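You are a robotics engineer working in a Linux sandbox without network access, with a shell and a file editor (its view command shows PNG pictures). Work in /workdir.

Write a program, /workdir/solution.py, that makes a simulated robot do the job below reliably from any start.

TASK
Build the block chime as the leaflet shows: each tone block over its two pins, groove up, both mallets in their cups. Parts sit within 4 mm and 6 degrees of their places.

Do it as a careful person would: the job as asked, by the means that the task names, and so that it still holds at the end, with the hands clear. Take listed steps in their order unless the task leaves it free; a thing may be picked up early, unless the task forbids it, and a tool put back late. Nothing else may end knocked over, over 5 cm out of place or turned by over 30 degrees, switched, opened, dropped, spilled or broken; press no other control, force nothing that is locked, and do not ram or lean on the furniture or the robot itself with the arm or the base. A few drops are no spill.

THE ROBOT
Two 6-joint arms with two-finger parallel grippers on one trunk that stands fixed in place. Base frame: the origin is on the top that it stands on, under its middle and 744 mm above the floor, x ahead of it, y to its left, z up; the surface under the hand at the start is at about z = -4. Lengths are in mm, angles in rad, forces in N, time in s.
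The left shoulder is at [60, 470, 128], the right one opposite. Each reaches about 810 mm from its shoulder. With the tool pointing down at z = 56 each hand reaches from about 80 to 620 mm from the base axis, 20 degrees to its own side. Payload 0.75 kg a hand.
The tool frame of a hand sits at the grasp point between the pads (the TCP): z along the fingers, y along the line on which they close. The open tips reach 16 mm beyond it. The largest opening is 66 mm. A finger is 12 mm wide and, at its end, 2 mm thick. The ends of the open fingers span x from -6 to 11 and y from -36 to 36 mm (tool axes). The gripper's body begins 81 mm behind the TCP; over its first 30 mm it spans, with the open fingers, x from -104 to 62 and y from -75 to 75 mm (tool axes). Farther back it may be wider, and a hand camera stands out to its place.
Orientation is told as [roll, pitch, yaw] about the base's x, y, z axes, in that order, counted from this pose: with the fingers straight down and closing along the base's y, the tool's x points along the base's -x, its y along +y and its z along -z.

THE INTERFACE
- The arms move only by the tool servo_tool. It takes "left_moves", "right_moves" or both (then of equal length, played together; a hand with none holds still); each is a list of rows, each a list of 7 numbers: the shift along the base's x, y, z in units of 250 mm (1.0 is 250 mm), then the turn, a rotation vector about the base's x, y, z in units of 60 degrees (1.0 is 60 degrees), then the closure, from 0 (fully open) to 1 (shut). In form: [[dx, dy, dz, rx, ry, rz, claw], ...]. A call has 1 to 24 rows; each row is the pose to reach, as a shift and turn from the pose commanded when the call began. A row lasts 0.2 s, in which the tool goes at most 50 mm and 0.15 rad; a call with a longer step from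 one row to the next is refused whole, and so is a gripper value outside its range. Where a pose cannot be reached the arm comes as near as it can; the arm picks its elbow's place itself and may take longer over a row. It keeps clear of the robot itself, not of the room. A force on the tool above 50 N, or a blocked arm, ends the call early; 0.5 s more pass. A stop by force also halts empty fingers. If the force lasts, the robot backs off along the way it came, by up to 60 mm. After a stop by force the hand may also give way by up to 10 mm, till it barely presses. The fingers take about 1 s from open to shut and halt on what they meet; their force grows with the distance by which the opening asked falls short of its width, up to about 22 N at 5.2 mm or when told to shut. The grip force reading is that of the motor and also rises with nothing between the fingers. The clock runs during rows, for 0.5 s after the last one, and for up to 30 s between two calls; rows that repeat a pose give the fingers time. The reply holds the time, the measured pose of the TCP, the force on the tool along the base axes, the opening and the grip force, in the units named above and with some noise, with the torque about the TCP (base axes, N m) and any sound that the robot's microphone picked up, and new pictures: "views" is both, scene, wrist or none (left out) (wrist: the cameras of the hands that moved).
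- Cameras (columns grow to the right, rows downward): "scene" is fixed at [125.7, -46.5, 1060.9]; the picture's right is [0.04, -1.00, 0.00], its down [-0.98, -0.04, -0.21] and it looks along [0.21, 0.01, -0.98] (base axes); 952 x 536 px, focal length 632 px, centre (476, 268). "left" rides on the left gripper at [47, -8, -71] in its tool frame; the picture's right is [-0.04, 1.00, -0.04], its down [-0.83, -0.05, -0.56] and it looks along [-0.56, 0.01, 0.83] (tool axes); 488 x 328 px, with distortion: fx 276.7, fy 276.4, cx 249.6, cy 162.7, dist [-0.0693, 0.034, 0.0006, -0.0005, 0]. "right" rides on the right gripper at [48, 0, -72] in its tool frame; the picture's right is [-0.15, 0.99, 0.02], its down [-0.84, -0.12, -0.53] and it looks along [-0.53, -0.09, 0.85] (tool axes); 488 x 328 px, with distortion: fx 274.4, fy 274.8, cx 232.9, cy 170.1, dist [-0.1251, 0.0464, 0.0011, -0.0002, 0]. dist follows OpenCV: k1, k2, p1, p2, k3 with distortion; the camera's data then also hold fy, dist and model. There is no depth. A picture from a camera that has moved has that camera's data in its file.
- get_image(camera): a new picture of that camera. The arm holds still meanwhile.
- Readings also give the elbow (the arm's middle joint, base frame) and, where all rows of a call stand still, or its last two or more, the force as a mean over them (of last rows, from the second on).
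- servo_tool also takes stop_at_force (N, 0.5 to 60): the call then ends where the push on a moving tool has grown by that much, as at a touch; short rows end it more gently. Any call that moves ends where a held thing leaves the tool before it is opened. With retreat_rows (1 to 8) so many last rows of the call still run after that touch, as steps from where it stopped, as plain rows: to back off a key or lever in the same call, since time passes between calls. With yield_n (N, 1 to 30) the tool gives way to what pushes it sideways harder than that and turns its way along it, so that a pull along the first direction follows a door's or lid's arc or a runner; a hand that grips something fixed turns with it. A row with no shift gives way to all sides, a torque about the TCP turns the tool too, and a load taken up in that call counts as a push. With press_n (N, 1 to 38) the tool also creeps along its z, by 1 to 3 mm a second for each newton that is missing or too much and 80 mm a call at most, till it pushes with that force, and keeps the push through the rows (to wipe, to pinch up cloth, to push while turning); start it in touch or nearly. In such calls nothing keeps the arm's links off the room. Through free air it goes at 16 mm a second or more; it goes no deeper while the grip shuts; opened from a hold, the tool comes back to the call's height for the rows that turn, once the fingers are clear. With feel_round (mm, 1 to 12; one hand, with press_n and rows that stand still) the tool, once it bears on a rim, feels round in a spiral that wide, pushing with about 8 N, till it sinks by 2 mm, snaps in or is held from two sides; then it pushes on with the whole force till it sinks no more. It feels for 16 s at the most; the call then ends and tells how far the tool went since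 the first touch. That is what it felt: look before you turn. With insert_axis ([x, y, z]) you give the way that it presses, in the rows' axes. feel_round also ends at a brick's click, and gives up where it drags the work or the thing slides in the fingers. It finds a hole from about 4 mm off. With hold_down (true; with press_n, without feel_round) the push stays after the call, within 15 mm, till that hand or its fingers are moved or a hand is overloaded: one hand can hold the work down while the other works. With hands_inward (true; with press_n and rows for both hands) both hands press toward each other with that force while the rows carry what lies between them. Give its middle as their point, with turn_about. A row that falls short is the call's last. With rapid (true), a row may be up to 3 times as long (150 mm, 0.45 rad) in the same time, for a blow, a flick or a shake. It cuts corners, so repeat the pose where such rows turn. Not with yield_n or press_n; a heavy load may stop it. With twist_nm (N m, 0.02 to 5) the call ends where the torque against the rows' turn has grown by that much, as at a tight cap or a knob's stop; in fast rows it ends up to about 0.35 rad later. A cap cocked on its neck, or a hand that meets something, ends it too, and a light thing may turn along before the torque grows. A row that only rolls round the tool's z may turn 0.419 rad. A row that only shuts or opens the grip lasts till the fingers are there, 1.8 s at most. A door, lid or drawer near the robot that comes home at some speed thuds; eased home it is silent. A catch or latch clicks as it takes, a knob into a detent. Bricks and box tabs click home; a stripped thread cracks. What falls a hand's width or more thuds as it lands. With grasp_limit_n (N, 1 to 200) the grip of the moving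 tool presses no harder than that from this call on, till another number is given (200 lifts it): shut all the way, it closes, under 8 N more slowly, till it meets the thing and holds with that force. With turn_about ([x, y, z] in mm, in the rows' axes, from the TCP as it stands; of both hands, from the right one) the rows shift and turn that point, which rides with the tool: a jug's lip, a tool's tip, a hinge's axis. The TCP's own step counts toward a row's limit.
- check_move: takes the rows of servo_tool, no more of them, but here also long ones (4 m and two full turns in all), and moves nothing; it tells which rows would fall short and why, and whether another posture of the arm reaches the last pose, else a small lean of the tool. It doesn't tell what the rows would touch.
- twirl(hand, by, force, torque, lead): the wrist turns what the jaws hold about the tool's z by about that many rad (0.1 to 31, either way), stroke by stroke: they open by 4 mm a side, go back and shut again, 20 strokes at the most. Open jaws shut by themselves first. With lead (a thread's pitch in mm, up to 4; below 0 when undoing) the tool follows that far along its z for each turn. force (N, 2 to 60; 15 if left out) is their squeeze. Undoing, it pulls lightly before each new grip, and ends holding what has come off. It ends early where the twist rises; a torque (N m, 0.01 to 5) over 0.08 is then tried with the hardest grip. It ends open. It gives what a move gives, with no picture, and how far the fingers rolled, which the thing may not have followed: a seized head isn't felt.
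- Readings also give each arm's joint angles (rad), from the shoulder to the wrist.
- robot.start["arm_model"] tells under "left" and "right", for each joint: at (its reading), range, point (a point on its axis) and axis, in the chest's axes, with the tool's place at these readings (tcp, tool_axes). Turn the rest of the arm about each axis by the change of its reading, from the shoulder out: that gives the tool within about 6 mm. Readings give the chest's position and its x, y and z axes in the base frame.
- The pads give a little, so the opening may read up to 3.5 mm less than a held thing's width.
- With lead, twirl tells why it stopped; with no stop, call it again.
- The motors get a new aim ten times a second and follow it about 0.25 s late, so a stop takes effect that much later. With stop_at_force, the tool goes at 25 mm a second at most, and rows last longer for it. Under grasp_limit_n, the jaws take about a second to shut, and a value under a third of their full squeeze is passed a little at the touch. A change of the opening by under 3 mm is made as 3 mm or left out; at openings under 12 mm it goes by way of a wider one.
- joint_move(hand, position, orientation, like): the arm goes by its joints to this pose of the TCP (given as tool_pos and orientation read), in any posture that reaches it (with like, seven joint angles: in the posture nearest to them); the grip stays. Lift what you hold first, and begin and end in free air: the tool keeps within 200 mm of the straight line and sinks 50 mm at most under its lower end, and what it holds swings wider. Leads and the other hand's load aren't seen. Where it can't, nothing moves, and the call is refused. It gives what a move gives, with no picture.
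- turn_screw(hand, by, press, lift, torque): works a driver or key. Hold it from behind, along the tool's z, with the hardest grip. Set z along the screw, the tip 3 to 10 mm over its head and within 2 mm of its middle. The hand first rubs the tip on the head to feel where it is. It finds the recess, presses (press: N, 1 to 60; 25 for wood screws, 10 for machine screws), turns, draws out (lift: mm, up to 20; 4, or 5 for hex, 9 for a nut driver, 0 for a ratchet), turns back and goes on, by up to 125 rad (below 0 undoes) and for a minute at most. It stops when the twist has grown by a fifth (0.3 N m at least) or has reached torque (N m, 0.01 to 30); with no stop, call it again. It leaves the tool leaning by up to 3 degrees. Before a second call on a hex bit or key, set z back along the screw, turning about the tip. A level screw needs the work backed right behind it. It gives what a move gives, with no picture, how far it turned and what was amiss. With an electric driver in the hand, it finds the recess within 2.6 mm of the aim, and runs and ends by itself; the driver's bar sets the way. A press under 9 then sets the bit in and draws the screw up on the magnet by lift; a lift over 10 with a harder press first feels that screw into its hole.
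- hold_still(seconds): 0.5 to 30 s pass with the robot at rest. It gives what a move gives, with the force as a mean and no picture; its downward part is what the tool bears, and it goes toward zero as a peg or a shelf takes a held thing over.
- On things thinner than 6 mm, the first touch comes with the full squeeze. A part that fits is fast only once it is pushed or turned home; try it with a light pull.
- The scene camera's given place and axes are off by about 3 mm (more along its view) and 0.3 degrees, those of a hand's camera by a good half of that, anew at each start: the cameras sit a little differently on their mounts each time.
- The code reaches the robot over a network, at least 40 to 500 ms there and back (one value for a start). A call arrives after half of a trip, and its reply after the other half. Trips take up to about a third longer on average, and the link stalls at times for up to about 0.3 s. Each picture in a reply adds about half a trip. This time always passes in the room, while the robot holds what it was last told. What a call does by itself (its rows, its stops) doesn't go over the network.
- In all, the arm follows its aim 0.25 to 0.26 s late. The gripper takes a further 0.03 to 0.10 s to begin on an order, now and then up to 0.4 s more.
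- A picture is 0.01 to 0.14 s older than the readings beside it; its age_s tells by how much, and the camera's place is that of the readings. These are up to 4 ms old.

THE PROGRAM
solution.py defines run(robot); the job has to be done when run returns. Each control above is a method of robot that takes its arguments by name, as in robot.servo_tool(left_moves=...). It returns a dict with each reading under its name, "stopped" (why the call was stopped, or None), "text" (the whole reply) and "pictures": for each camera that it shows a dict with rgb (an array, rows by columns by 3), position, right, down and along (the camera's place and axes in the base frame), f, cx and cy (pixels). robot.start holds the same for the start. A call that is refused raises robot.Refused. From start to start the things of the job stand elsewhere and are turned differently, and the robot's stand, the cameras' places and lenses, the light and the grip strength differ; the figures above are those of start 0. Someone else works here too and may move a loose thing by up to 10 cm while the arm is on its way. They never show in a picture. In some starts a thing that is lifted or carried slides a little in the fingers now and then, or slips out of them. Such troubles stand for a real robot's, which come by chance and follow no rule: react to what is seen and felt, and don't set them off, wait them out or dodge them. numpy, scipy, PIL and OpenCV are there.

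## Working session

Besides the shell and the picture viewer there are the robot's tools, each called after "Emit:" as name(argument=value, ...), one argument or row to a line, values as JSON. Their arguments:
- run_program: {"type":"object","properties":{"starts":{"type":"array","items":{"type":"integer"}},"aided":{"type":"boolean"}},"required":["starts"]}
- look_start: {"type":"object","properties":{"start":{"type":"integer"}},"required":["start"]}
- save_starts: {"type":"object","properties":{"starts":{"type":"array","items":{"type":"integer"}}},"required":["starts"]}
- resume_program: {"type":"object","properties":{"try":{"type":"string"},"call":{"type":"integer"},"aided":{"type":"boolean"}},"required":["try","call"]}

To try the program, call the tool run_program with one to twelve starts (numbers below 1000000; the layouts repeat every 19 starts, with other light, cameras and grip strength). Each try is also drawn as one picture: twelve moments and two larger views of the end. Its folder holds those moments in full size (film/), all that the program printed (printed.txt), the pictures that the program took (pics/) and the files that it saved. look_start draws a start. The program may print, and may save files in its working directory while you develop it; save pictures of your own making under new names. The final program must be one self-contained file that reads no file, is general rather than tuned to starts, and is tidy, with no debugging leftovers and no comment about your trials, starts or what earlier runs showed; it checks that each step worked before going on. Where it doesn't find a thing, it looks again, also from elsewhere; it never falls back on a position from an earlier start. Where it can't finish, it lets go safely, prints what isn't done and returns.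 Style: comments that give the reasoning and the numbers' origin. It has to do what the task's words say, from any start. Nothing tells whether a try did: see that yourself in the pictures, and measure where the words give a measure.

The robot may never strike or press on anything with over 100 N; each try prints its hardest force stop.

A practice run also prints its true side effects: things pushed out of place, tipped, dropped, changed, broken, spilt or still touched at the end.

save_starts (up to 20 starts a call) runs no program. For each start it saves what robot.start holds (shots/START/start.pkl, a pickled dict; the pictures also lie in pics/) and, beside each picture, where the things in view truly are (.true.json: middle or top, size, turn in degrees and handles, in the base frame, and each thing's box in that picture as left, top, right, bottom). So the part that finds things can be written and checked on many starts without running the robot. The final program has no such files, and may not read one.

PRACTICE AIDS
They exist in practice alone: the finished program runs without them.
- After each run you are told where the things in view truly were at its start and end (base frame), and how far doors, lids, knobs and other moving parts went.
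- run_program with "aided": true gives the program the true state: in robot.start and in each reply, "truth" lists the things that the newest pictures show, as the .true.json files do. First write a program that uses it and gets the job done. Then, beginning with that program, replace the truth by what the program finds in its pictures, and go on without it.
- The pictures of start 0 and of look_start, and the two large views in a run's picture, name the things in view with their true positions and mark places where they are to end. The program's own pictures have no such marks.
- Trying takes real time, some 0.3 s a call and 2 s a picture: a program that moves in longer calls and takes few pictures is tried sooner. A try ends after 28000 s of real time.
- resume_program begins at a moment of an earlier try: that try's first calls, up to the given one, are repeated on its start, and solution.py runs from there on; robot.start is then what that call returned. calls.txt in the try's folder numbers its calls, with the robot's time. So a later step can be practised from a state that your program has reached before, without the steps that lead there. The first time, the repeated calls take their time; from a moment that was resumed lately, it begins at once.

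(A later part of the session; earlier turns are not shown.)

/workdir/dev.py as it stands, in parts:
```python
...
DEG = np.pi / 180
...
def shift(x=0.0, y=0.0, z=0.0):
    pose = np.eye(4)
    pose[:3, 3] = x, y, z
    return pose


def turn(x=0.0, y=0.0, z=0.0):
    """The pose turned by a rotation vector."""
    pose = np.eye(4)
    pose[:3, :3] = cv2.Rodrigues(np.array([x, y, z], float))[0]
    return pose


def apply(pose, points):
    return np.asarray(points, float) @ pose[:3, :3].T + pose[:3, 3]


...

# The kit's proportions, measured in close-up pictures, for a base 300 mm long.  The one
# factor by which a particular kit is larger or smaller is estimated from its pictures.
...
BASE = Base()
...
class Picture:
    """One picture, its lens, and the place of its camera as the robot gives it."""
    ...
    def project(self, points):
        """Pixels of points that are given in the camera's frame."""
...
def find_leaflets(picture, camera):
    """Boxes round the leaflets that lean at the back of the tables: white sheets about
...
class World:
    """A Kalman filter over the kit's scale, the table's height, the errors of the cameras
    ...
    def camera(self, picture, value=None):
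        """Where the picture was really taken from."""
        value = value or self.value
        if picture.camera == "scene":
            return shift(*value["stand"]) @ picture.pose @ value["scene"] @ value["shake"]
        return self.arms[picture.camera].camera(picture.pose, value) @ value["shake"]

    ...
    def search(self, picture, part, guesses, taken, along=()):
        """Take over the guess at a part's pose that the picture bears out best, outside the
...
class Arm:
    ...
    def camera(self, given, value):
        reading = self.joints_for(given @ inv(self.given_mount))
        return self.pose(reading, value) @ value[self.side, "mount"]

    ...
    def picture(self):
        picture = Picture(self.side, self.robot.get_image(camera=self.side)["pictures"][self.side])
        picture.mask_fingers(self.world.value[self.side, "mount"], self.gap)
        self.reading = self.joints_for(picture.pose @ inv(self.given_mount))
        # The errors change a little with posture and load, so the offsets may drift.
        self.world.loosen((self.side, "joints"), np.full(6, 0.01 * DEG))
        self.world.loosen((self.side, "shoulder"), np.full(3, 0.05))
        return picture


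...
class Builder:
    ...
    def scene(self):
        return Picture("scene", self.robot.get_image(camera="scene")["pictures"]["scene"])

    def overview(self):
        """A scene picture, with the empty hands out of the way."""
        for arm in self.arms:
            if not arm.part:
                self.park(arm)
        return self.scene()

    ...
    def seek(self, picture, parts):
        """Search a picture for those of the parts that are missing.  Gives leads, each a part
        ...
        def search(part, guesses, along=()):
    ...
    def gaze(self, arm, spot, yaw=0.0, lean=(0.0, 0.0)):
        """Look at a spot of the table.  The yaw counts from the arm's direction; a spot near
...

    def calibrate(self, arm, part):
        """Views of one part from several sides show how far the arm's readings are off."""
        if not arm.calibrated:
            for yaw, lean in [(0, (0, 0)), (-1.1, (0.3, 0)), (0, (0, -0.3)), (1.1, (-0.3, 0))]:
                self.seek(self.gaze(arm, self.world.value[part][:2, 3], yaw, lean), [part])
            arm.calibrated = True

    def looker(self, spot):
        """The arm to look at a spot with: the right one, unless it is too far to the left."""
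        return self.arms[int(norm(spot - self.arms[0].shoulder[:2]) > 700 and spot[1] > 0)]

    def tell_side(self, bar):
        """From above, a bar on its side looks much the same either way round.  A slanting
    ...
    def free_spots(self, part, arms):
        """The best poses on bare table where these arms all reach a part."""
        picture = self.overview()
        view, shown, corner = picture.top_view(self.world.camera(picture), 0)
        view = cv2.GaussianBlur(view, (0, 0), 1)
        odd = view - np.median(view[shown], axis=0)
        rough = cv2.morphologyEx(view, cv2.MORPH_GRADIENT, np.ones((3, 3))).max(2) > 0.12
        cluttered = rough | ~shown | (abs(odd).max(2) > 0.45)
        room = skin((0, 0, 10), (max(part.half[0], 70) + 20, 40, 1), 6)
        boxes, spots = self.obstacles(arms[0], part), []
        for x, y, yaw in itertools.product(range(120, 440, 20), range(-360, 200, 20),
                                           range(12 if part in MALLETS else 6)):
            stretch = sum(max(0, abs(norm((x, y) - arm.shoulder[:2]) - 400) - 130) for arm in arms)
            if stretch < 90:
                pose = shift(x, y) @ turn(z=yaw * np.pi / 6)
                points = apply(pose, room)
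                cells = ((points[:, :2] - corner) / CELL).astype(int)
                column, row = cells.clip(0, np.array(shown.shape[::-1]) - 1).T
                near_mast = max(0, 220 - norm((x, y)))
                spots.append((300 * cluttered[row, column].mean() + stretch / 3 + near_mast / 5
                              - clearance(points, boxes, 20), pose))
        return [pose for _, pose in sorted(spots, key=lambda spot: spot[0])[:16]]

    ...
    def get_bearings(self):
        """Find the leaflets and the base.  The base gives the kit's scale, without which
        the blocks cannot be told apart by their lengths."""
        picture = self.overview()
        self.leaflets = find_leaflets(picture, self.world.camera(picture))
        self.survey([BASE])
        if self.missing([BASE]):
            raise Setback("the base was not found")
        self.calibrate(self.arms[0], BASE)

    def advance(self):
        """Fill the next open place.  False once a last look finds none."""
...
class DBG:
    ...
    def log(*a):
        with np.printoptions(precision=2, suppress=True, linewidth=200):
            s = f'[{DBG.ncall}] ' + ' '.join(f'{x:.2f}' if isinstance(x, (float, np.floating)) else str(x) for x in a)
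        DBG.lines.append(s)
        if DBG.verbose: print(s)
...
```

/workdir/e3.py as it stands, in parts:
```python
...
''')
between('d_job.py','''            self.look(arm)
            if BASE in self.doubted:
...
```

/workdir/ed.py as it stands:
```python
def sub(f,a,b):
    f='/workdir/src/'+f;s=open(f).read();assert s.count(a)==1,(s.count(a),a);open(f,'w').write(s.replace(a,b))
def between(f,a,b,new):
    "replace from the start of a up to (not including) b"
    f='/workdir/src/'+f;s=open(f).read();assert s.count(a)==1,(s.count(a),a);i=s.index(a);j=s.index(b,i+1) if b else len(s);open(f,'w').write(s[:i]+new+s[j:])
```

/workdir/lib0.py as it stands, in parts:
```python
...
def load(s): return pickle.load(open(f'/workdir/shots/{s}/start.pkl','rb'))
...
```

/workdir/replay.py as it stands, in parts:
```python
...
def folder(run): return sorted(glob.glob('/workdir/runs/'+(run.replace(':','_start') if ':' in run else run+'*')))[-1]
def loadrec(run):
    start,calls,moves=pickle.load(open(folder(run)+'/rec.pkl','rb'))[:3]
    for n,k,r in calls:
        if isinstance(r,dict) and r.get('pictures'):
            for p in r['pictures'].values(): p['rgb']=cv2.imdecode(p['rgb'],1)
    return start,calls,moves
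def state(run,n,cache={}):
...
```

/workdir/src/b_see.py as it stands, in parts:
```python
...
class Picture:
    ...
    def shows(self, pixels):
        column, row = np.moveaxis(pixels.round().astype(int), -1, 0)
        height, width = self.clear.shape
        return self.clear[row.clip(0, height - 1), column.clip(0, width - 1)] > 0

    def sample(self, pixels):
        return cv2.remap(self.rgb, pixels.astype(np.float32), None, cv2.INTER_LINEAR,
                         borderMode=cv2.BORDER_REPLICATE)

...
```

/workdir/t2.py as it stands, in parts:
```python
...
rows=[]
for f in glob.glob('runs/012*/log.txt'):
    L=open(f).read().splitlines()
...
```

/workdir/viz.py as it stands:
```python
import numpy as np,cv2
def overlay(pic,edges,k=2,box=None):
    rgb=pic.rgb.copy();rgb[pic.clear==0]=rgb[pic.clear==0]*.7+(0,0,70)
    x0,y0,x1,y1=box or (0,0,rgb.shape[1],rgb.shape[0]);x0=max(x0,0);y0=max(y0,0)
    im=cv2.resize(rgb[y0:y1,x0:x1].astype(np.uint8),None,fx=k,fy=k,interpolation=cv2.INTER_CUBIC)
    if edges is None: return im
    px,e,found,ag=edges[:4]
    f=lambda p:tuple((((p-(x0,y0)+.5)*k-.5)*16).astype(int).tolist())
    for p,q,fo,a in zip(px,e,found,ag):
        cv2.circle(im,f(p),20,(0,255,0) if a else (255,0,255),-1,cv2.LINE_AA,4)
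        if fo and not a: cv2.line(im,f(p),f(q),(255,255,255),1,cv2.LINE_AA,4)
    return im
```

```bash
cd /workdir && cat replay.py | head -30; cat > t_l.py <<'E'
import sys,pickle,glob,dev
from dev import *
def first_scene(run):
    start,calls,_,_=pickle.load(open(run+'/rec.pkl','rb'))
    for n,k,r in calls:
        if n=='get_image' and k.get('camera')=='scene':
            p=r['pictures']['scene']; return Picture('scene',dict(p,rgb=cv2.imdecode(p['rgb'],1)))
tiles=[]
for a in sys.argv[1:]:
    pic=first_scene('runs/'+a.replace(':','_start'))
    w=World(); DBG.lines=[]
    boxes=find_leaflets(pic,w.camera(pic))
    im=np.ascontiguousarray(pic.rgb[...,::-1]).astype(np.uint8)
    for pose,half in boxes:
        c=apply(pose,np.array([(-1,-1,1),(-1,1,1),(1,1,1),(1,-1,1)])*half)
        cv2.polylines(im,[pic.project(apply(inv(w.camera(pic)),c)).astype(np.int32)],True,(0,0,255),1)
    cv2.putText(im,a,(5,290),0,0.7,(0,255,255),2)
    tiles.append(im[:300]); print(a,DBG.lines)
cv2.imwrite('v/l1.png',np.vstack(tiles))
E
export OMP_NUM_THREADS=1; python t_l.py 029:207 029:200 029:201
```

```text
"""replay.py RUN calls... : replays a try with the program version that ran it (or dev.py with NEW=1) and draws overlays"""
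import sys,os,pickle,glob,importlib.util,numpy as np,cv2
from viz import overlay;from mont import mont
def folder(run): return sorted(glob.glob('/workdir/runs/'+(run.replace(':','_start') if ':' in run else run+'*')))[-1]
def loadrec(run):
    start,calls,moves=pickle.load(open(folder(run)+'/rec.pkl','rb'))[:3]
    for n,k,r in calls:
        if isinstance(r,dict) and r.get('pictures'):
            for p in r['pictures'].values(): p['rgb']=cv2.imdecode(p['rgb'],1)
    return start,calls,moves
def state(run,n,cache={}):
    "the builder as it stood just after the look at call n, and that picture"
    import dev
    if run not in cache: cache[run]=loadrec(run),pickle.load(open(folder(run)+'/rec.pkl','rb'))[3]
    (start,calls,_),snaps=cache[run];sn=snaps[n]
    class R:
        Refused=KeyError
        def check_move(s,**k): return dict(text='')
    r=R();r.start=start;b=dev.Builder(r);w=b.world;dev.DBG.restore(b,sn)
    cam=calls[n-1][1]['camera'];pic=dev.Picture(cam,calls[n-1][2]['pictures'][cam])
    if cam!='scene': pic.mask_fingers(w.value[cam,'mount'],w.arms[cam].gap)
    return b,pic
if __name__=='__main__':
    import dev
    ims=[];tags=[]
    for a in sys.argv[1:]:
        if ':' in a: run=a;continue
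        b,pic=state(run,int(a));dev.DBG.edges=None
        if b.world.known and not os.environ.get('RAW'): b.world.match(pic,list(b.world.known))
        k=float(os.environ.get('K',1.3));ims.append(overlay(pic,dev.DBG.edges,k*(1 if pic.camera!='scene' else .512)));tags.append(run+' '+a)
029:207 ['[0] leaflet 0.36 [648. 124.] 396', '[0] leaflet 0.26 [504. 612.] 460']
029:200 ['[0] leaflet 0.45 [536. 564.] 396', '[0] leaflet 0.38 [632. -84.] 396', '[0] leaflet 0.36 [ 512. -876.] 396']
029:201 ['[0] leaflet 0.41 [608. 604.] 396', '[0] leaflet 0.37 [ 512. -196.] 460', '[0] leaflet 0.27 [ 448. -948.] 444']
```

View /workdir/v/l1.png

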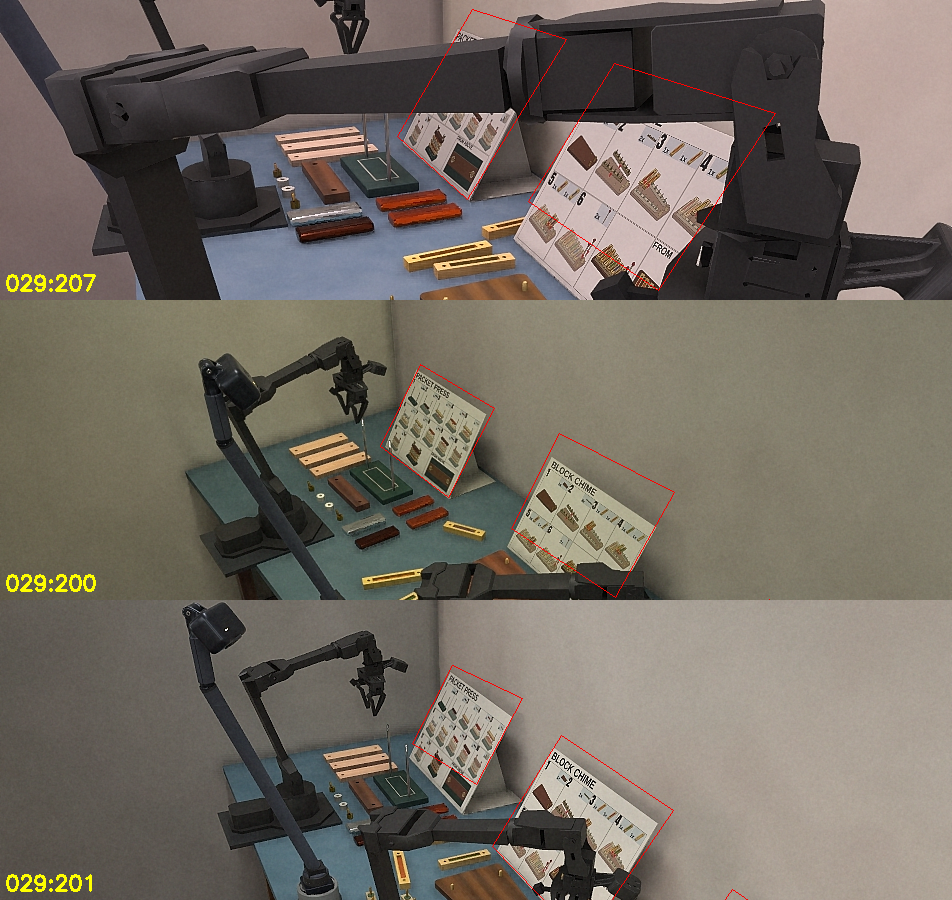

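```bash
cd /workdir && cat > t_cam.py <<'E'
import json,glob,numpy as np
seen={}
for d in sorted(glob.glob('runs/*_start*')):
    s=int(d.split('start')[1])
    try: j=json.load(open(d+'/pics/000_scene.json'))
    except Exception as e: continue
    seen[s]=j
for d in glob.glob('shots/*'):
    s=int(d.split('/')[1]); f=glob.glob(d+'/pics/*scene.json')
    if f: seen[s]=json.load(open(f[0]))
for s in sorted(seen):
    j=seen[s]; print(s,np.round(j['position']).tolist(),np.round(j['along'],2).tolist(),round(j['f']))
E
python t_cam.py
```

```text
0 [126.0, -46.0, 1061.0] [0.21, 0.01, -0.98] 632
2 [-95.0, 40.0, 1196.0] [0.3, -0.02, -0.95] 559
3 [-133.0, -223.0, 1040.0] [0.34, 0.06, -0.94] 536
4 [-79.0, 130.0, 1399.0] [0.3, -0.2, -0.93] 736
5 [-6.0, -62.0, 1177.0] [0.27, 0.04, -0.96] 736
6 [-154.0, -78.0, 1423.0] [0.3, -0.01, -0.95] 736
7 [43.0, -487.0, 1116.0] [0.24, 0.27, -0.93] 715
8 [47.0, 21.0, 1091.0] [0.29, -0.06, -0.95] 585
9 [89.0, -524.0, 1093.0] [0.13, 0.42, -0.9] 540
10 [-70.0, 19.0, 1070.0] [0.37, -0.13, -0.92] 736
11 [-26.0, -46.0, 1197.0] [0.23, 0.05, -0.97] 711
12 [-362.0, -1862.0, 1354.0] [0.3, 0.78, -0.55] 736
13 [-133.0, -154.0, 1370.0] [0.33, 0.02, -0.95] 736
14 [42.0, -228.0, 1077.0] [0.22, 0.1, -0.97] 670
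15 [113.0, -126.0, 1035.0] [0.16, -0.03, -0.99] 546
16 [91.0, -358.0, 1028.0] [0.27, 0.22, -0.94] 657
17 [91.0, 95.0, 1023.0] [0.28, -0.13, -0.95] 736
18 [-54.0, -665.0, 837.0] [0.33, 0.53, -0.78] 609
19 [-13.0, -155.0, 1390.0] [0.25, 0.03, -0.97] 736
21 [-128.0, -120.0, 1018.0] [0.34, -0.04, -0.94] 521
22 [-172.0, -211.0, 1025.0] [0.38, 0.09, -0.92] 543
23 [-93.0, 101.0, 1402.0] [0.3, -0.17, -0.94] 736
24 [122.0, -382.0, 1050.0] [0.2, 0.18, -0.96] 608
25 [-61.0, -68.0, 1451.0] [0.24, 0.01, -0.97] 724
26 [-153.0, -78.0, 1479.0] [0.27, -0.04, -0.96] 736
27 [61.0, 75.0, 1081.0] [0.28, -0.12, -0.95] 658
28 [-149.0, 64.0, 1445.0] [0.3, -0.08, -0.95] 736
29 [-135.0, -178.0, 1435.0] [0.28, 0.02, -0.96] 736
30 [-287.0, 635.0, 1552.0] [0.32, -0.46, -0.83] 736
31 [47.0, -405.0, 1048.0] [0.23, 0.32, -0.92] 736
32 [7.0, -1183.0, 863.0] [0.26, 0.78, -0.57] 736
33 [31.0, -388.0, 1049.0] [0.23, 0.24, -0.94] 683
34 [47.0, -162.0, 1020.0] [0.22, -0.04, -0.97] 559
35 [-216.0, -184.0, 1311.0] [0.4, 0.02, -0.92] 736
36 [50.0, -132.0, 1038.0] [0.29, 0.05, -0.96] 606
37 [-142.0, -2.0, 1330.0] [0.34, -0.09, -0.94] 736
38 [12.0, -360.0, 1374.0] [0.26, 0.19, -0.95] 676
40 [-51.0, 60.0, 1205.0] [0.25, -0.03, -0.97] 581
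50 [-115.0, -9.0, 1402.0] [0.27, -0.06, -0.96] 736
99 [5.0, -945.0, 700.0] [0.29, 0.72, -0.63] 692
101 [116.0, -406.0, 1107.0] [0.24, 0.31, -0.92] 572
103 [-84.0, 138.0, 1400.0] [0.31, -0.15, -0.94] 736
104 [-124.0, -36.0, 1466.0] [0.27, -0.01, -0.96] 736
105 [-146.0, -51.0, 1426.0] [0.32, -0.05, -0.95] 736
109 [-18.0, 472.0, 805.0] [0.28, -0.64, -0.72] 736
111 [60.0, -3.0, 1015.0] [0.3, -0.13, -0.95] 658
112 [20.0, 405.0, 846.0] [0.37, -0.51, -0.78] 736
190 [126.0, -235.0, 1057.0] [0.23, 0.13, -0.96] 504
192 [-121.0, 128.0, 1175.0] [0.4, -0.09, -0.91] 736
193 [-150.0, -97.0, 1403.0] [0.27, -0.03, -0.96] 736
194 [-56.0, 197.0, 1386.0] [0.28, -0.26, -0.92] 736
195 [113.0, -497.0, 1019.0] [0.22, 0.28, -0.93] 551
196 [99.0, 27.0, 1111.0] [0.17, -0.05, -0.98] 583
197 [-98.0, -152.0, 1496.0] [0.21, -0.01, -0.98] 736
198 [-22.0, 41.0, 1066.0] [0.35, -0.09, -0.93] 645
199 [44.0, 33.0, 1135.0] [0.2, -0.07, -0.98] 607
200 [-467.0, -1292.0, 1255.0] [0.44, 0.65, -0.62] 736
201 [-292.0, -1528.0, 1065.0] [0.36, 0.76, -0.54] 736
202 [61.0, -120.0, 1095.0] [0.18, 0.02, -0.98] 643
203 [-174.0, -134.0, 1354.0] [0.36, 0.01, -0.93] 736
204 [-49.0, 61.0, 1402.0] [0.24, -0.13, -0.96] 736
205 [12.0, -513.0, 1342.0] [0.2, 0.27, -0.94] 736
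206 [24.0, -59.0, 1016.0] [0.3, -0.1, -0.95] 676
207 [76.0, -914.0, 531.0] [0.3, 0.84, -0.45] 734
208 [-95.0, 30.0, 1342.0] [0.28, -0.12, -0.95] 736
```

```bash
cd /workdir && export OMP_NUM_THREADS=1; W=120 ./lg 029:207 0 45 cand | grep look; W=120 ./lg 029:200 0 40 cand | grep look; cat src/c_arm.py
```

```text
[12] look right bas:111/112
[15] look right bas:106/108
[18] look right bas:99/99
[21] look right bas:129/130
[24] look right bas:71/71
[32] look right bas:159/161 1ra:149/149 2ra:58/58 red:53/53 ora:119/119 yel:75/75 gre:114/114
[35] look right bas:16/16 yel:75/75 blu:119/119
[38] look right bas:200/201 1ra:85/86 2ra:102/102 ora:19/21 yel:88/88 gre:28/30 blu:41/41 1ma:28/28 2ma:24/24
[41] look right bas:135/135 1ra:18/18 2ra:82/82 yel:98/98 blu:52/52 1ma:8/8 2ma:28/28
[45] look right bas:70/70 yel:62/62 blu:2/2
[11] look right
[15] look right
[19] look right
[23] look right
[27] look right
[32] look right
[37] look right
[40] look right bas:142/148
# ---------------------------------------------------------------------------- the arms

FULL_OPENING = 66.0
FINGERTIP = 16.0        # beyond the tool's origin
# Friction: a first guess at how far a command must lead each joint before it moves, shoulder
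# to wrist.  The second joint's grows with its load; this is with the wrist 500 mm out.
PLAY = np.array([1.2, 14.0, 6.0, 2.0, 2.5, 1.0]) * 1e-3
# The joints' ranges less a margin, in the angles of Arm.tool_at; the elbow stays a little bent.
LOWEST = np.array([-2.95, -1.5, 0.3, -2.95, 0.3, -2.95])
HIGHEST = np.array([2.95, 1.38, 2.85, 2.95, 2.1, 2.95])


class Arm:
    """One arm.  Its methods take and give the tool's real pose: the readings, corrected by
    the offsets of the joints and of the shoulder that the filter has learnt."""

    def __init__(self, robot, side, world):
        self.robot, self.side, self.world = robot, side, world
        model, chest = robot.start["arm_model"][side], np.array(robot.start["chest position"])
        self.shoulder, elbow, wrist = np.array(model["point"])[[1, 3, 5]] + chest
        tool = shift(*model["tcp"] + chest)
        tool[:3, :3] = np.array(model["tool_axes"]).T
        self.links = norm(elbow - self.shoulder), norm(wrist - elbow), norm(tool[:3, 3] - wrist)
        self.reading = self.joints_for(tool)
        self.command = self.tool_at(self.reading)
        self.given_mount = inv(self.command) @ Picture(side, robot.start["pictures"][side]).pose

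        self.keys = [(side, "joints"), (side, "shoulder"), (side, "mount")]
        world.set(self.keys[0], np.zeros(6), np.array([1, 1, 1, 3, 3, 3]) * DEG)
        world.set(self.keys[1], np.zeros(3), [3, 3, 3])
        world.set(self.keys[2], self.given_mount, spread(2.5, 0.2))
        world.arms[side] = self

        self.play, self.heading = PLAY, np.zeros(6)     # heading: each joint's last direction
        self.gap = self.opening = FULL_OPENING      # as read, and as asked for
        self.part = self.hold = None                # what it holds, and its pose in the tool
        self.source = self.width = None             # where that came from, and how wide it is
        self.force, self.calibrated = np.zeros(3), False

    def tool_at(self, joints):
        upper, fore, hand = self.links
        return (shift(*self.shoulder) @ turn(z=joints[0]) @ turn(y=joints[1]) @ shift(z=upper)
                @ turn(y=joints[2]) @ shift(z=fore)
                @ turn(z=joints[3]) @ turn(y=joints[4]) @ turn(z=joints[5]) @ shift(z=hand))

    def joints_for(self, tool):
        """The inverse of tool_at, elbow up.  Out of reach, the elbow comes out straight."""
        upper, fore, hand = self.links
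        wrist = tool[:3, 3] - hand * tool[:3, 2] - self.shoulder
        elbow = np.arccos(np.clip((wrist @ wrist - upper**2 - fore**2) / (2 * upper * fore), -1, 1))
        lift = (np.arctan2(norm(wrist[:2]), wrist[2])
                - np.arctan2(fore * np.sin(elbow), upper + fore * np.cos(elbow)))
        rest = (turn(z=bearing(wrist)) @ turn(y=lift + elbow)).T @ tool
        bend, roll = np.arccos(np.clip(rest[2, 2], -1, 1)), np.arctan2(rest[2, 1], -rest[2, 0])
        return np.array([bearing(wrist), lift, elbow, bearing(rest[:, 2]), bend, roll])

    def pose(self, reading=None, value=None):
        value = value or self.world.value
        joints = (self.reading if reading is None else reading) + value[self.side, "joints"]
        return shift(*value["stand"] + value[self.side, "shoulder"]) @ self.tool_at(joints)

    def reading_for(self, pose):
        value = self.world.value
        moved = shift(*-value["stand"] - value[self.side, "shoulder"]) @ pose
        return self.joints_for(moved) - value[self.side, "joints"]

    def camera(self, given, value):
        reading = self.joints_for(given @ inv(self.given_mount))
        return self.pose(reading, value) @ value[self.side, "mount"]

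    def reaches(self, pose):
        joints = self.reading_for(pose)
        return bool(((joints > LOWEST) & (joints < HIGHEST)).all())

    def drawn_in(self, pose, bend=0.29):
        """The pose, moved level towards the shoulder till the elbow is bent by so much and the
        wrist is off its stop."""
        inward = self.shoulder[:2] - pose[:2, 3]
        for _ in range(int((norm(inward) - 200) / 3)):
            joints = self.reading_for(pose)
            if joints[2] > bend and joints[4] < HIGHEST[4]:
                break
            pose = shift(*3 * inward / norm(inward)) @ pose
        return pose

    def swing(self, start, goal):
        """Poses from start to goal, a row apart.  They go round the shoulder and count the
        tool's yaw from the arm, so the wrist never winds through its stop."""
        def polar(pose):
            reach = pose[:3, 3] - self.shoulder
            local = turn(z=-bearing(reach)) @ pose @ DOWN
            tilt = tilt_to(local[:3, 2])
            return np.r_[bearing(reach), norm(reach[:2]), reach[2], tilt[:2],
                         bearing((turn(*-tilt) @ local)[:, 0])]

        a, b = polar(start), polar(goal)
        change = abs(b - a)
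        length = norm([change[0] * max(a[1], b[1]), *change[1:3]])
        angle = abs((b - a)[[0, 5]].sum()) + norm(change[3:5])
        count = int(max(length / 26, angle / 0.1)) + 1      # well inside a row's limits
        return [shift(*self.shoulder) @ turn(z=p[0]) @ shift(p[1], 0, p[2]) @ turn(*p[3:5])
                @ turn(z=p[5]) @ DOWN for p in np.linspace(a, b, count + 1)[1:]]

    def rows(self, commands):
        rows, spin = [], np.zeros(3)
        for pose in commands:
            step = offset(pose, self.command)
            # Past half a turn, keep counting the same way round.
            other_way = step[3:] * (1 - 2 * np.pi / max(norm(step[3:]), 1e-9))
            spin = min(step[3:], other_way, key=lambda option: norm(option - spin))
            rows.append(np.r_[step[:3] / 250, spin / (60 * DEG), 1 - self.opening / FULL_OPENING])
        return {self.side + "_moves": np.array(rows).tolist()}

    def send(self, commands):
        steps = [self.command]
        for pose in commands:
            last, step = steps[-1], offset(pose, steps[-1])
            count = int(max(norm(step[:3]) / 48, norm(step[3:]) / 0.145)) + 1
            steps += [nudge(last, step * (i + 1) / count) for i in range(count)]
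        for first in range(1, len(steps), 24):
            batch = steps[first:first + 24]
            reply = self.robot.servo_tool(**self.rows(batch))
            roll, pitch, yaw = reply[self.side + "_orientation"]
            tool = (shift(*reply[self.side + "_tool_pos"])
                    @ turn(z=yaw) @ turn(y=pitch) @ turn(x=roll) @ DOWN)
            self.reading, self.gap = self.joints_for(tool), reply[self.side + "_finger_gap"]
            self.command, self.force = batch[-1], np.array(reply[self.side + "_wrist_force"])
            if reply["stopped"] or "out of reach" in reply["text"]:     # the call ended early
                self.command, self.heading = tool, np.zeros(6)
                raise Setback(f"the {self.side} arm {reply['stopped'] or 'fell short'}")

    def follow(self, path, touching=False):
        """Move through these real poses, each joint commanded ahead by its play.  What the arm
        then falls short by in free air is sag, which the next moves make up for."""
        commands, start, came = [], self.reading, self.heading
        at, load = start, np.ones(6)
        for pose in path:
            aim = self.reading_for(pose)
            self.heading = np.where(abs(aim - at) > 7e-4, np.sign(aim - at), self.heading)
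            load[1] = np.sin(aim[1:3].cumsum()) @ self.links[:2] / 500
            commands.append(self.tool_at(aim + self.play * load * self.heading))
            at = aim
        self.send(commands + commands[-1:])     # the extra row lets it come to rest
        DBG.moves.append((self.side, touching, start, at, 0, self.heading, self.reading, DBG.ncall, self.joints_for(commands[-1]), self.play))  #DBG
        if not touching:
            sag = offset(self.tool_at(at), self.tool_at(self.reading))
            self.command = nudge(self.command, -0.7 * sag.clip(-spread(20, 3), spread(20, 3)))
            turned_back = (self.heading - came) / 2 * (abs(at - start).max() < 0.12)
            lag = (at - self.reading).clip(-0.02, 0.02) * turned_back
            self.play = (self.play + 0.1 * lag).clip(0.3 * PLAY, 2.5 * PLAY)

    def move(self, goal, touching=False):
        """A short, direct move.  Gives what is left of it."""
        self.follow(self.swing(self.pose(), goal), touching)
        DBG.log('    move', 'T' if touching else '', DBG.P(goal @ DOWN), 'left', offset(goal, self.pose()) / spread(1, 1), 'F', self.force)  #DBG
        return offset(goal, self.pose())

    def lower(self, goal):
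        """A short step down; false if something is in the way.  A stretched arm also falls
        short in free air, but then reads no more upward force than its friction, about 4 N."""
        short = -self.move(goal, touching=True)[2]
        if short > 4.5 and self.force[2] < 7:
            self.move(shift(z=-min(short - 2, 5)) @ goal, touching=True)
        return offset(goal, self.pose())[2] > -4.5

    def grip(self, opening):
        self.opening = min(opening, FULL_OPENING)
        self.send([self.command] * 2)

    def spread_fingers(self):
        """Let an empty hand open wide during its next move, for its camera's sake."""
        if not self.part:
            self.opening = FULL_OPENING

    def grips(self, width):
        """The pads give, so the gap reads up to 3.5 mm less than the width."""
        return -5 < self.gap - width < 3

    def allows(self, path):
        """Whether the robot would take the tool that way without fouling itself."""
        path = path[::-(len(path) // 24 + 1)][::-1]
        reply = self.robot.check_move(**self.rows(self.tool_at(self.reading_for(p)) for p in path))
        if "would fall short" in reply["text"]: DBG.log('   check', reply['text'][:300])  #DBG
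        return "would fall short" not in reply["text"]

    def can_descend_to(self, goal):
        above = self.drawn_in(shift(z=200 - goal[2, 3]) @ goal, 0.5)
        return self.allows([*map(self.drawn_in, self.swing(self.pose(), above)), goal])

    def boxes(self):
        """The room that the hand takes up."""
        sections, tool = finger_points(self.gap), self.pose()
        slices = [np.vstack(pair) for pair in zip(sections, sections[1:])]
        fingers = [((each.min(0) + each.max(0)) / 2, np.ptp(each, axis=0) / 2) for each in slices]
        return [(tool @ shift(*middle), np.array(half)) for middle, half in GRIPPER_BOXES + fingers]

    def picture(self):
        picture = Picture(self.side, self.robot.get_image(camera=self.side)["pictures"][self.side])
        picture.mask_fingers(self.world.value[self.side, "mount"], self.gap)
        self.reading = self.joints_for(picture.pose @ inv(self.given_mount))
        # The errors change a little with posture and load, so the offsets may drift.
        self.world.loosen((self.side, "joints"), np.full(6, 0.01 * DEG))
        self.world.loosen((self.side, "shoulder"), np.full(3, 0.05))
        return picture


# -------------------------------------------------------------------------- clearances

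def skin(middle, half, spacing=12):
    """Points on the surface of a box."""
    grid = np.array(list(itertools.product(
        *[np.linspace(-1, 1, int(2 * h / spacing) + 2) for h in half])))
    return middle + grid[abs(grid).max(1) == 1] * half


# The gripper behind its fingers, in the tool's frame: slide, motor, front and rear camera.
GRIPPER_BOXES = [((0, 0, -80), (30, 75, 18)), ((-4, 0, -150), (32, 38, 53)),
                 ((-70, 0, -117), (38, 23, 23)), ((54, 0, -80), (14, 15, 16))]
GRIPPER = np.vstack([skin(*box) for box in GRIPPER_BOXES])


def finger_points(gap):
    """Points on both fingers, as cross-sections from the tip upwards."""
    sections = np.hstack([finger(gap, side) for side in (-1, 1)])
    sections = np.hstack([sections, sections[:, [0, 1, 4, 5]] * (0, 1, 1)])
    return np.vstack([np.linspace(a, b, 4, endpoint=False) for a, b in zip(sections, sections[1:])])


def slipped(part, hold):
    """What may become of a hold.  A ball turns any way between the pads; a bar turns flat to
    them, about their middle 8 mm beyond the tool's origin, and may then slide and swivel."""
    if part in MALLETS:
        return [nudge(hold, spread(0, (x, y, 0)))
                for x, y in itertools.product(range(-24, 25, 6), repeat=2)]
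    across = hold[:3, abs(hold[1, :3]).argmax()]
    flat = turn(*np.cross(across, (0, across[1], 0))) @ shift(z=-8) @ hold
    return [shift(x, 0, z) @ turn(y=swivel * DEG) @ flat
            for x, z, swivel in itertools.product((0, -12, 12), (8, 16), range(-27, 28, 9))]


def clearance(points, boxes, limit=30.0):
    """The least distance of any point from any box; negative inside one."""
    least = limit
    low, high = points.min(0) - limit, points.max(0) + limit
    for pose, half in boxes:
        extent = abs(pose[:3, :3]) @ half
        if ((pose[:3, 3] + extent > low) & (pose[:3, 3] - extent < high)).all():
            beyond = abs((points - pose[:3, 3]) @ pose[:3, :3]) - half
            least = min(least, (norm(beyond.clip(0), axis=1) + beyond.max(1).clip(None, 0)).min())
    return least
```

```bash
cd /workdir && export OMP_NUM_THREADS=1; W=120 ./lg 029:200 40 60 cand | grep look | head -6; RAW=1 K=0.7 python replay.py 029:207 12 15 18 21 24 029:200 40 43 46 49 52 2>&1 | tail -2
```

```text
[40] look right bas:142/148
[43] look right bas:108/108
[46] look right bas:169/171
[49] look right bas:74/75
[57] look right bas:55/56 1ra:67/147![0.41, 0.41] red:0/13![0.16]
[60] look right bas:135/136 1ra:8/8 red:33/119![0.11, 0.11]
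                                        ~~~~~^^^
KeyError: 52
```

```bash
cd /workdir && export OMP_NUM_THREADS=1; RAW=1 K=0.7 python replay.py 029:207 12 15 18 21 24 029:200 40 43 46 49 2>&1 | tail -2
```

```text
(no output)
```

View /workdir/v/m1.png

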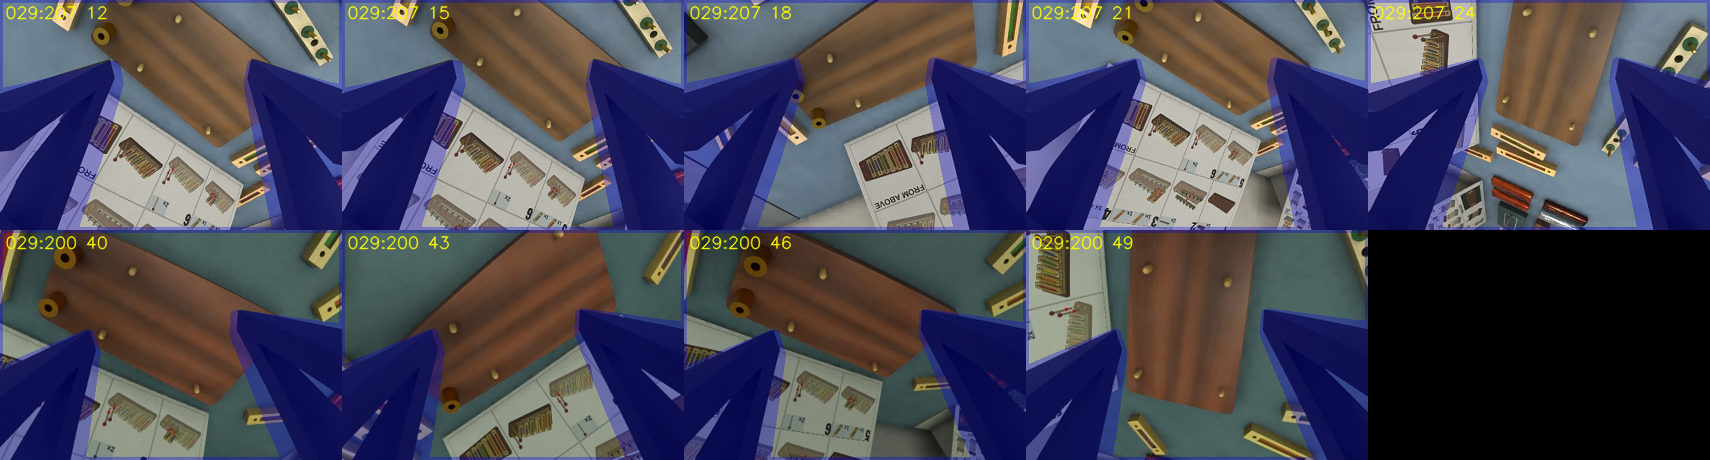

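```bash
cd /workdir && export OMP_NUM_THREADS=1; cp -r src old/src_029; cat ed.py; cat runs/029_start207/printed.txt | cut -c1-300; ls runs/029_start207/pics | grep -v -E "png|_(left|right|scene).json" | head; python - <<'E'
from ed import *
between('b_see.py','def find_leaflets(','    boxes = []\n    for _, sheet','''def find_leaflets(world, pictures):
    """Boxes round the leaflets that lean at the back of the tables: white sheets about
    420 x 325 mm at 55 degrees, found by the step in brightness along their borders."""
    slant = turn(y=-55 * DEG)
    along = np.linspace(0.05, 0.95, 10)
    border = np.array([(0, t - 0.5, 0) for t in along]
                      + [(0.55 * t, side / 2, 0) for side in (-1, 1) for t in along])
    inward = np.array([(9, 0, 0)] * 10 + [(0, 9, 0)] * 10 + [(0, -9, 0)] * 10)
    feet = np.array(list(itertools.product(range(440, 660, 8), range(-1100, 800, 8), [0])))
    found = []
    for width, yaw in itertools.product(range(380, 480, 16), np.arange(-9, 10, 3) * DEG):
        sheet, scores = turn(z=yaw) @ slant, 0
        probes = [feet[:, None] + apply(sheet, border * width + way * inward) for way in (1, -1)]
        for picture in pictures:
            pixels = [picture.project(apply(inv(world.camera(picture)), at)) for at in probes]
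            inner, outer = (np.log(picture.sample(at).min(2) + 10) for at in pixels)
            shown = picture.shows(pixels[0]) & picture.shows(pixels[1])
            scores += ((inner - outer).clip(-0.1, 0.5) * shown).mean(1)
        found += [(scores[i], shift(*feet[i]) @ sheet, width)
                  for i in np.flatnonzero(scores > 0.22)]
''')
E
grep -n "def find_leaflets" -A34 src/b_see.py; grep -n "def camera" -A8 src/b_see.py
```

```text
def sub(f,a,b):
    f='/workdir/src/'+f;s=open(f).read();assert s.count(a)==1,(s.count(a),a);open(f,'w').write(s.replace(a,b))
def between(f,a,b,new):
    "replace from the start of a up to (not including) b"
    f='/workdir/src/'+f;s=open(f).read();assert s.count(a)==1,(s.count(a),a);i=s.index(a);j=s.index(b,i+1) if b else len(s);open(f,'w').write(s[:i]+new+s[j:])
The chime is built.
[645] END calls 645 pics 154 real s 887.43 cpu 80.47
167:def find_leaflets(world, pictures):
168-    """Boxes round the leaflets that lean at the back of the tables: white sheets about
169-    420 x 325 mm at 55 degrees, found by the step in brightness along their borders."""
170-    slant = turn(y=-55 * DEG)
171-    along = np.linspace(0.05, 0.95, 10)
172-    border = np.array([(0, t - 0.5, 0) for t in along]
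173-                      + [(0.55 * t, side / 2, 0) for side in (-1, 1) for t in along])
174-    inward = np.array([(9, 0, 0)] * 10 + [(0, 9, 0)] * 10 + [(0, -9, 0)] * 10)
175-    feet = np.array(list(itertools.product(range(440, 660, 8), range(-1100, 800, 8), [0])))
176-    found = []
177-    for width, yaw in itertools.product(range(380, 480, 16), np.arange(-9, 10, 3) * DEG):
178-        sheet, scores = turn(z=yaw) @ slant, 0
179-        probes = [feet[:, None] + apply(sheet, border * width + way * inward) for way in (1, -1)]
180-        for picture in pictures:
181-            pixels = [picture.project(apply(inv(world.camera(picture)), at)) for at in probes]
182-            inner, outer = (np.log(picture.sample(at).min(2) + 10) for at in pixels)
183-            shown = picture.shows(pixels[0]) & picture.shows(pixels[1])
184-            scores += ((inner - outer).clip(-0.1, 0.5) * shown).mean(1)
185-        found += [(scores[i], shift(*feet[i]) @ sheet, width)
186-                  for i in np.flatnonzero(scores > 0.22)]
187-    boxes = []
188-    for _, sheet, width in sorted(found, key=lambda entry: -entry[0]):
189-        half = np.array([0.39 * width, width / 2 + 5, 40])
190-        pose = sheet @ shift(half[0], 0, -half[2])
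191-        if all(abs(pose[1, 3] - other[1, 3]) > 480 for other, _ in boxes):
192-            boxes.append((pose, half))
193-            DBG.log('leaflet', round(_, 2), sheet[:2, 3], width)  #DBG
194-    return boxes
195-
196-
197-# ------------------------------------------------------------------------ the estimate
198-
199-def spread(mm, degrees):
200-    """Standard deviations of a pose; each argument is one number or one for each axis."""
201-    return np.r_[np.ones(3) * mm, np.ones(3) * degrees * DEG]
282:    def camera(self, picture, value=None):
283-        """Where the picture was really taken from."""
284-        value = value or self.value
285-        if picture.camera == "scene":
286-            return shift(*value["stand"]) @ picture.pose @ value["scene"] @ value["shake"]
287-        return self.arms[picture.camera].camera(picture.pose, value) @ value["shake"]
288-
289:    def camera_slopes(self, picture):
290-        """How the camera's pose changes with each of the filter's coordinates."""
291-        keys = ["scene"] if picture.camera == "scene" else self.arms[picture.camera].keys
292-        here, slopes = self.camera(picture), np.zeros((6, len(self.cov)))
293-        for key in keys + ["stand", "shake"]:
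294-            for row in self.rows[key]:
295-                value = self.stepped(1e-3 * (np.arange(len(self.cov)) == row), [key])
296-                slopes[:, row] = offset(self.camera(picture, value), here) / 1e-3
297-        return slopes
```

```bash
cd /workdir && export OMP_NUM_THREADS=1; python - <<'E'
from ed import *
between('d_job.py','    def calibrate(','    def looker(','''    def calibrate(self, arm, part):
        """Views of one part from several sides show how far the arm's readings are off.
        Gives the pictures."""
        pictures = []
        if not arm.calibrated:
            for yaw, lean in [(0, (0, 0)), (-1.1, (0.3, 0)), (0, (0, -0.3)), (1.1, (-0.3, 0))]:
                pictures.append(self.gaze(arm, self.world.value[part][:2, 3], yaw, lean))
                self.seek(pictures[-1], [part])
            arm.calibrated = True
        return pictures

''')
sub('d_job.py','''        picture = self.overview()
        self.leaflets = find_leaflets(picture, self.world.camera(picture))
''','''        pictures = [self.overview()]
        self.leaflets = find_leaflets(self.world, pictures)
''')
sub('d_job.py','''        self.calibrate(self.arms[0], BASE)

    def advance''','''        # One slanting view leaves a sheet's distance open; the hand's views settle it.
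        pictures += self.calibrate(self.arms[0], BASE)
        self.leaflets = find_leaflets(self.world, pictures)

    def advance''')
E
python build.py dev; cat > t_l.py <<'E'
import sys,re,time,pickle,glob,replay,dev
from dev import *
for a in sys.argv[1:]:
    log=open(replay.folder(a)+'/log.txt').read().split('\n')
    start,calls,_=replay.loadrec(a)
    sc=[i for i,(n,k,r) in enumerate(calls) if n=='get_image' and k['camera']=='scene']
    looks=[int(l[1:l.index(']')]) for l in log if re.search(r'look right bas:\S+ s ',l)]
    first=min(int(l[1:l.index(']')]) for l in log if re.search(r'cand (first|second|red)',l))
    looks=[n for n in looks if n<first][-4:]
    pics=[replay.state(a,n)[1] for n in looks]; b=replay.state(a,looks[-1])[0]
    DBG.lines=[];t=time.time()
    find_leaflets(b.world,[Picture('scene',calls[sc[0]][2]['pictures']['scene'])]+pics)
    print(a,looks,[re.sub(' +',' ',l[12:]) for l in DBG.lines],'was',[re.sub(' +',' ',l[12:]) for l in log if 'leaflet' in l][:1],round(time.time()-t))
    replay.state.__defaults__[0].clear()
E
(python t_l.py 029:{200..208} > o1.txt 2>&1 &) ; python t_l.py 028:190 028:{192..199}; sleep 5; cat o1.txt
```

```text
028:190 [15, 18, 21, 24] ['1.24 [ 576. -100.] 412', '0.49 [496. 580.] 396', '0.30 [ 584. -852.] 396'] was ['0.49 [ 568. -108.] 412'] 13
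028:192 [13, 16, 19, 22] ['1.00 [ 520. -108.] 444', '0.35 [496. 436.] 380', '0.30 [ 472. -604.] 396'] was ['0.46 [ 528. -116.] 460'] 13
028:193 [15, 18, 21, 24] ['0.88 [ 544. -132.] 444', '0.48 [528. 540.] 380', '0.36 [ 496. -884.] 444'] was ['0.47 [ 552. -124.] 444'] 12
028:194 [15, 18, 21, 24] ['1.30 [ 552. -124.] 412', '0.44 [528. 564.] 396', '0.31 [ 520. -860.] 380'] was ['0.49 [ 560. -124.] 412'] 12
028:195 [14, 17, 20, 23] ['1.12 [ 584. -188.] 412', '0.30 [496. 492.] 380', '0.28 [ 472. -652.] 476'] was ['0.43 [ 584. -196.] 412'] 13
028:196 [15, 18, 21, 24] ['1.17 [560. -92.] 444', '0.45 [520. 548.] 380', '0.25 [ 568. -852.] 396'] was ['0.46 [ 560. -100.] 444'] 13
028:197 [15, 18, 21, 24] ['1.23 [ 528. -116.] 412', '0.74 [552. 524.] 396', '0.40 [ 464. -908.] 396'] was ['0.49 [ 520. -116.] 396'] 12
028:198 [15, 18, 21, 24] ['1.08 [ 512. -156.] 380', '0.70 [536. 540.] 380', '0.30 [ 488. -884.] 412'] was ['0.49 [ 520. -196.] 444'] 12
028:199 [86, 89, 92, 95] ['1.11 [536. -76.] 444', '0.46 [480. 572.] 380'] was ['0.43 [544. -76.] 444'] 12
029:200 [40, 43, 46, 49] ['0.88 [ 552. -148.] 380', '0.46 [584. 612.] 380', '0.37 [ 512. -876.] 396'] was ['0.45 [536. 564.] 396'] 12
029:201 [33, 36, 39, 42] ['0.97 [ 504. -204.] 444', '0.44 [520. 500.] 380', '0.28 [ 440. -924.] 412'] was ['0.41 [608. 604.] 396'] 13
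029:202 [15, 18, 21, 24] ['1.01 [512. -68.] 428', '0.44 [496. 572.] 380', '0.25 [ 536. -836.] 396'] was ['0.44 [544. -76.] 428'] 12
029:203 [14, 17, 20, 23] ['1.03 [ 552. -132.] 412', '0.39 [472. 372.] 428', '0.29 [ 440. -692.] 396'] was ['0.47 [ 552. -132.] 412'] 12
029:204 [15, 18, 21, 24] ['1.23 [ 520. -156.] 444', '0.58 [544. 492.] 380', '0.27 [ 456. -916.] 412'] was ['0.49 [ 512. -148.] 428'] 13
029:205 [15, 18, 21, 24] ['1.27 [ 576. -204.] 412', '0.23 [ 584. -932.] 428'] was ['0.49 [ 576. -212.] 412'] 13
029:206 [14, 17, 20, 23] ['1.19 [ 544. -172.] 444', '0.28 [504. 484.] 412', '0.23 [ 552. -908.] 380'] was ['0.46 [ 544. -180.] 444'] 13
029:207 [15, 18, 21, 24] ['1.02 [536. -36.] 428', '0.52 [504. 596.] 428'] was ['0.36 [648. 124.] 396'] 12
029:208 [15, 18, 21, 24] ['0.97 [ 560. -100.] 412', '0.30 [520. 564.] 412', '0.29 [ 512. -868.] 380'] was ['0.48 [ 552. -100.] 412'] 12
```

```bash
cd /workdir && export OMP_NUM_THREADS=1; python - <<'E'
from ed import *
between('b_see.py','        sheet, scores = turn(z=yaw) @ slant, 0','    boxes = []\n    for _, sheet','''        sheet, scores = turn(z=yaw) @ slant, []
        probes = [feet[:, None] + apply(sheet, border * width + way * inward) for way in (1, -1)]
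        for picture in pictures:
            pixels = [picture.project(apply(inv(world.camera(picture)), at)) for at in probes]
            inner, outer = (np.log(picture.sample(at).min(2) + 10) for at in pixels)
            shown = picture.shows(pixels[0]) & picture.shows(pixels[1])
            scores.append(((inner - outer).clip(-0.1, 0.5) * shown).mean(1))
        # A whole border scores 0.5.  Nearly half of it in one view will do, or more in several.
        total = np.sum(scores, axis=0)
        found += [(total[i], shift(*feet[i]) @ sheet, width)
                  for i in np.flatnonzero((np.max(scores, axis=0) > 0.22) | (total > 0.6))]
''')
E
python build.py dev; cat >> t_l.py <<'E'
    import os
    if os.environ.get('SHOW'):
        tiles=globals().setdefault('tiles',[]);row=[]
        allp=[Picture('scene',calls[sc[0]][2]['pictures']['scene'])]+pics
        boxes=find_leaflets(b.world,allp)
        for pic in allp:
            im=np.ascontiguousarray(pic.rgb[...,::-1]).astype(np.uint8)
            for pose,half in boxes[:1]:
                c=apply(pose,np.array([(1,-1,1),(-1,-1,1),(-1,1,1),(1,1,1)])*half)
                c=np.vstack([np.linspace(p,q,20) for p,q in zip(c,c[1:])])
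                for x in pic.project(apply(inv(b.world.camera(pic)),c)).astype(np.int32): cv2.circle(im,tuple(map(int,x)),3,(0,0,255),-1)
            row.append(cv2.resize(im,(330,210),interpolation=cv2.INTER_AREA))
        tiles.append(np.hstack(row)); cv2.imwrite('v/l1.png',np.vstack(tiles))
E
SHOW=1 python t_l.py 028:198 029:200 029:202 029:207
```

```text
028:198 [15, 18, 21, 24] ['1.08 [ 512. -156.] 380', '0.70 [536. 540.] 380', '0.30 [ 488. -884.] 412'] was ['0.49 [ 520. -196.] 444'] 11
029:200 [40, 43, 46, 49] ['0.88 [ 552. -148.] 380', '0.46 [584. 612.] 380', '0.37 [ 512. -876.] 396'] was ['0.45 [536. 564.] 396'] 10
029:202 [15, 18, 21, 24] ['1.01 [512. -68.] 428', '0.44 [496. 572.] 380', '0.25 [ 536. -836.] 396'] was ['0.44 [544. -76.] 428'] 10
029:207 [15, 18, 21, 24] ['1.02 [536. -36.] 428', '0.52 [504. 596.] 428'] was ['0.36 [648. 124.] 396'] 10
```

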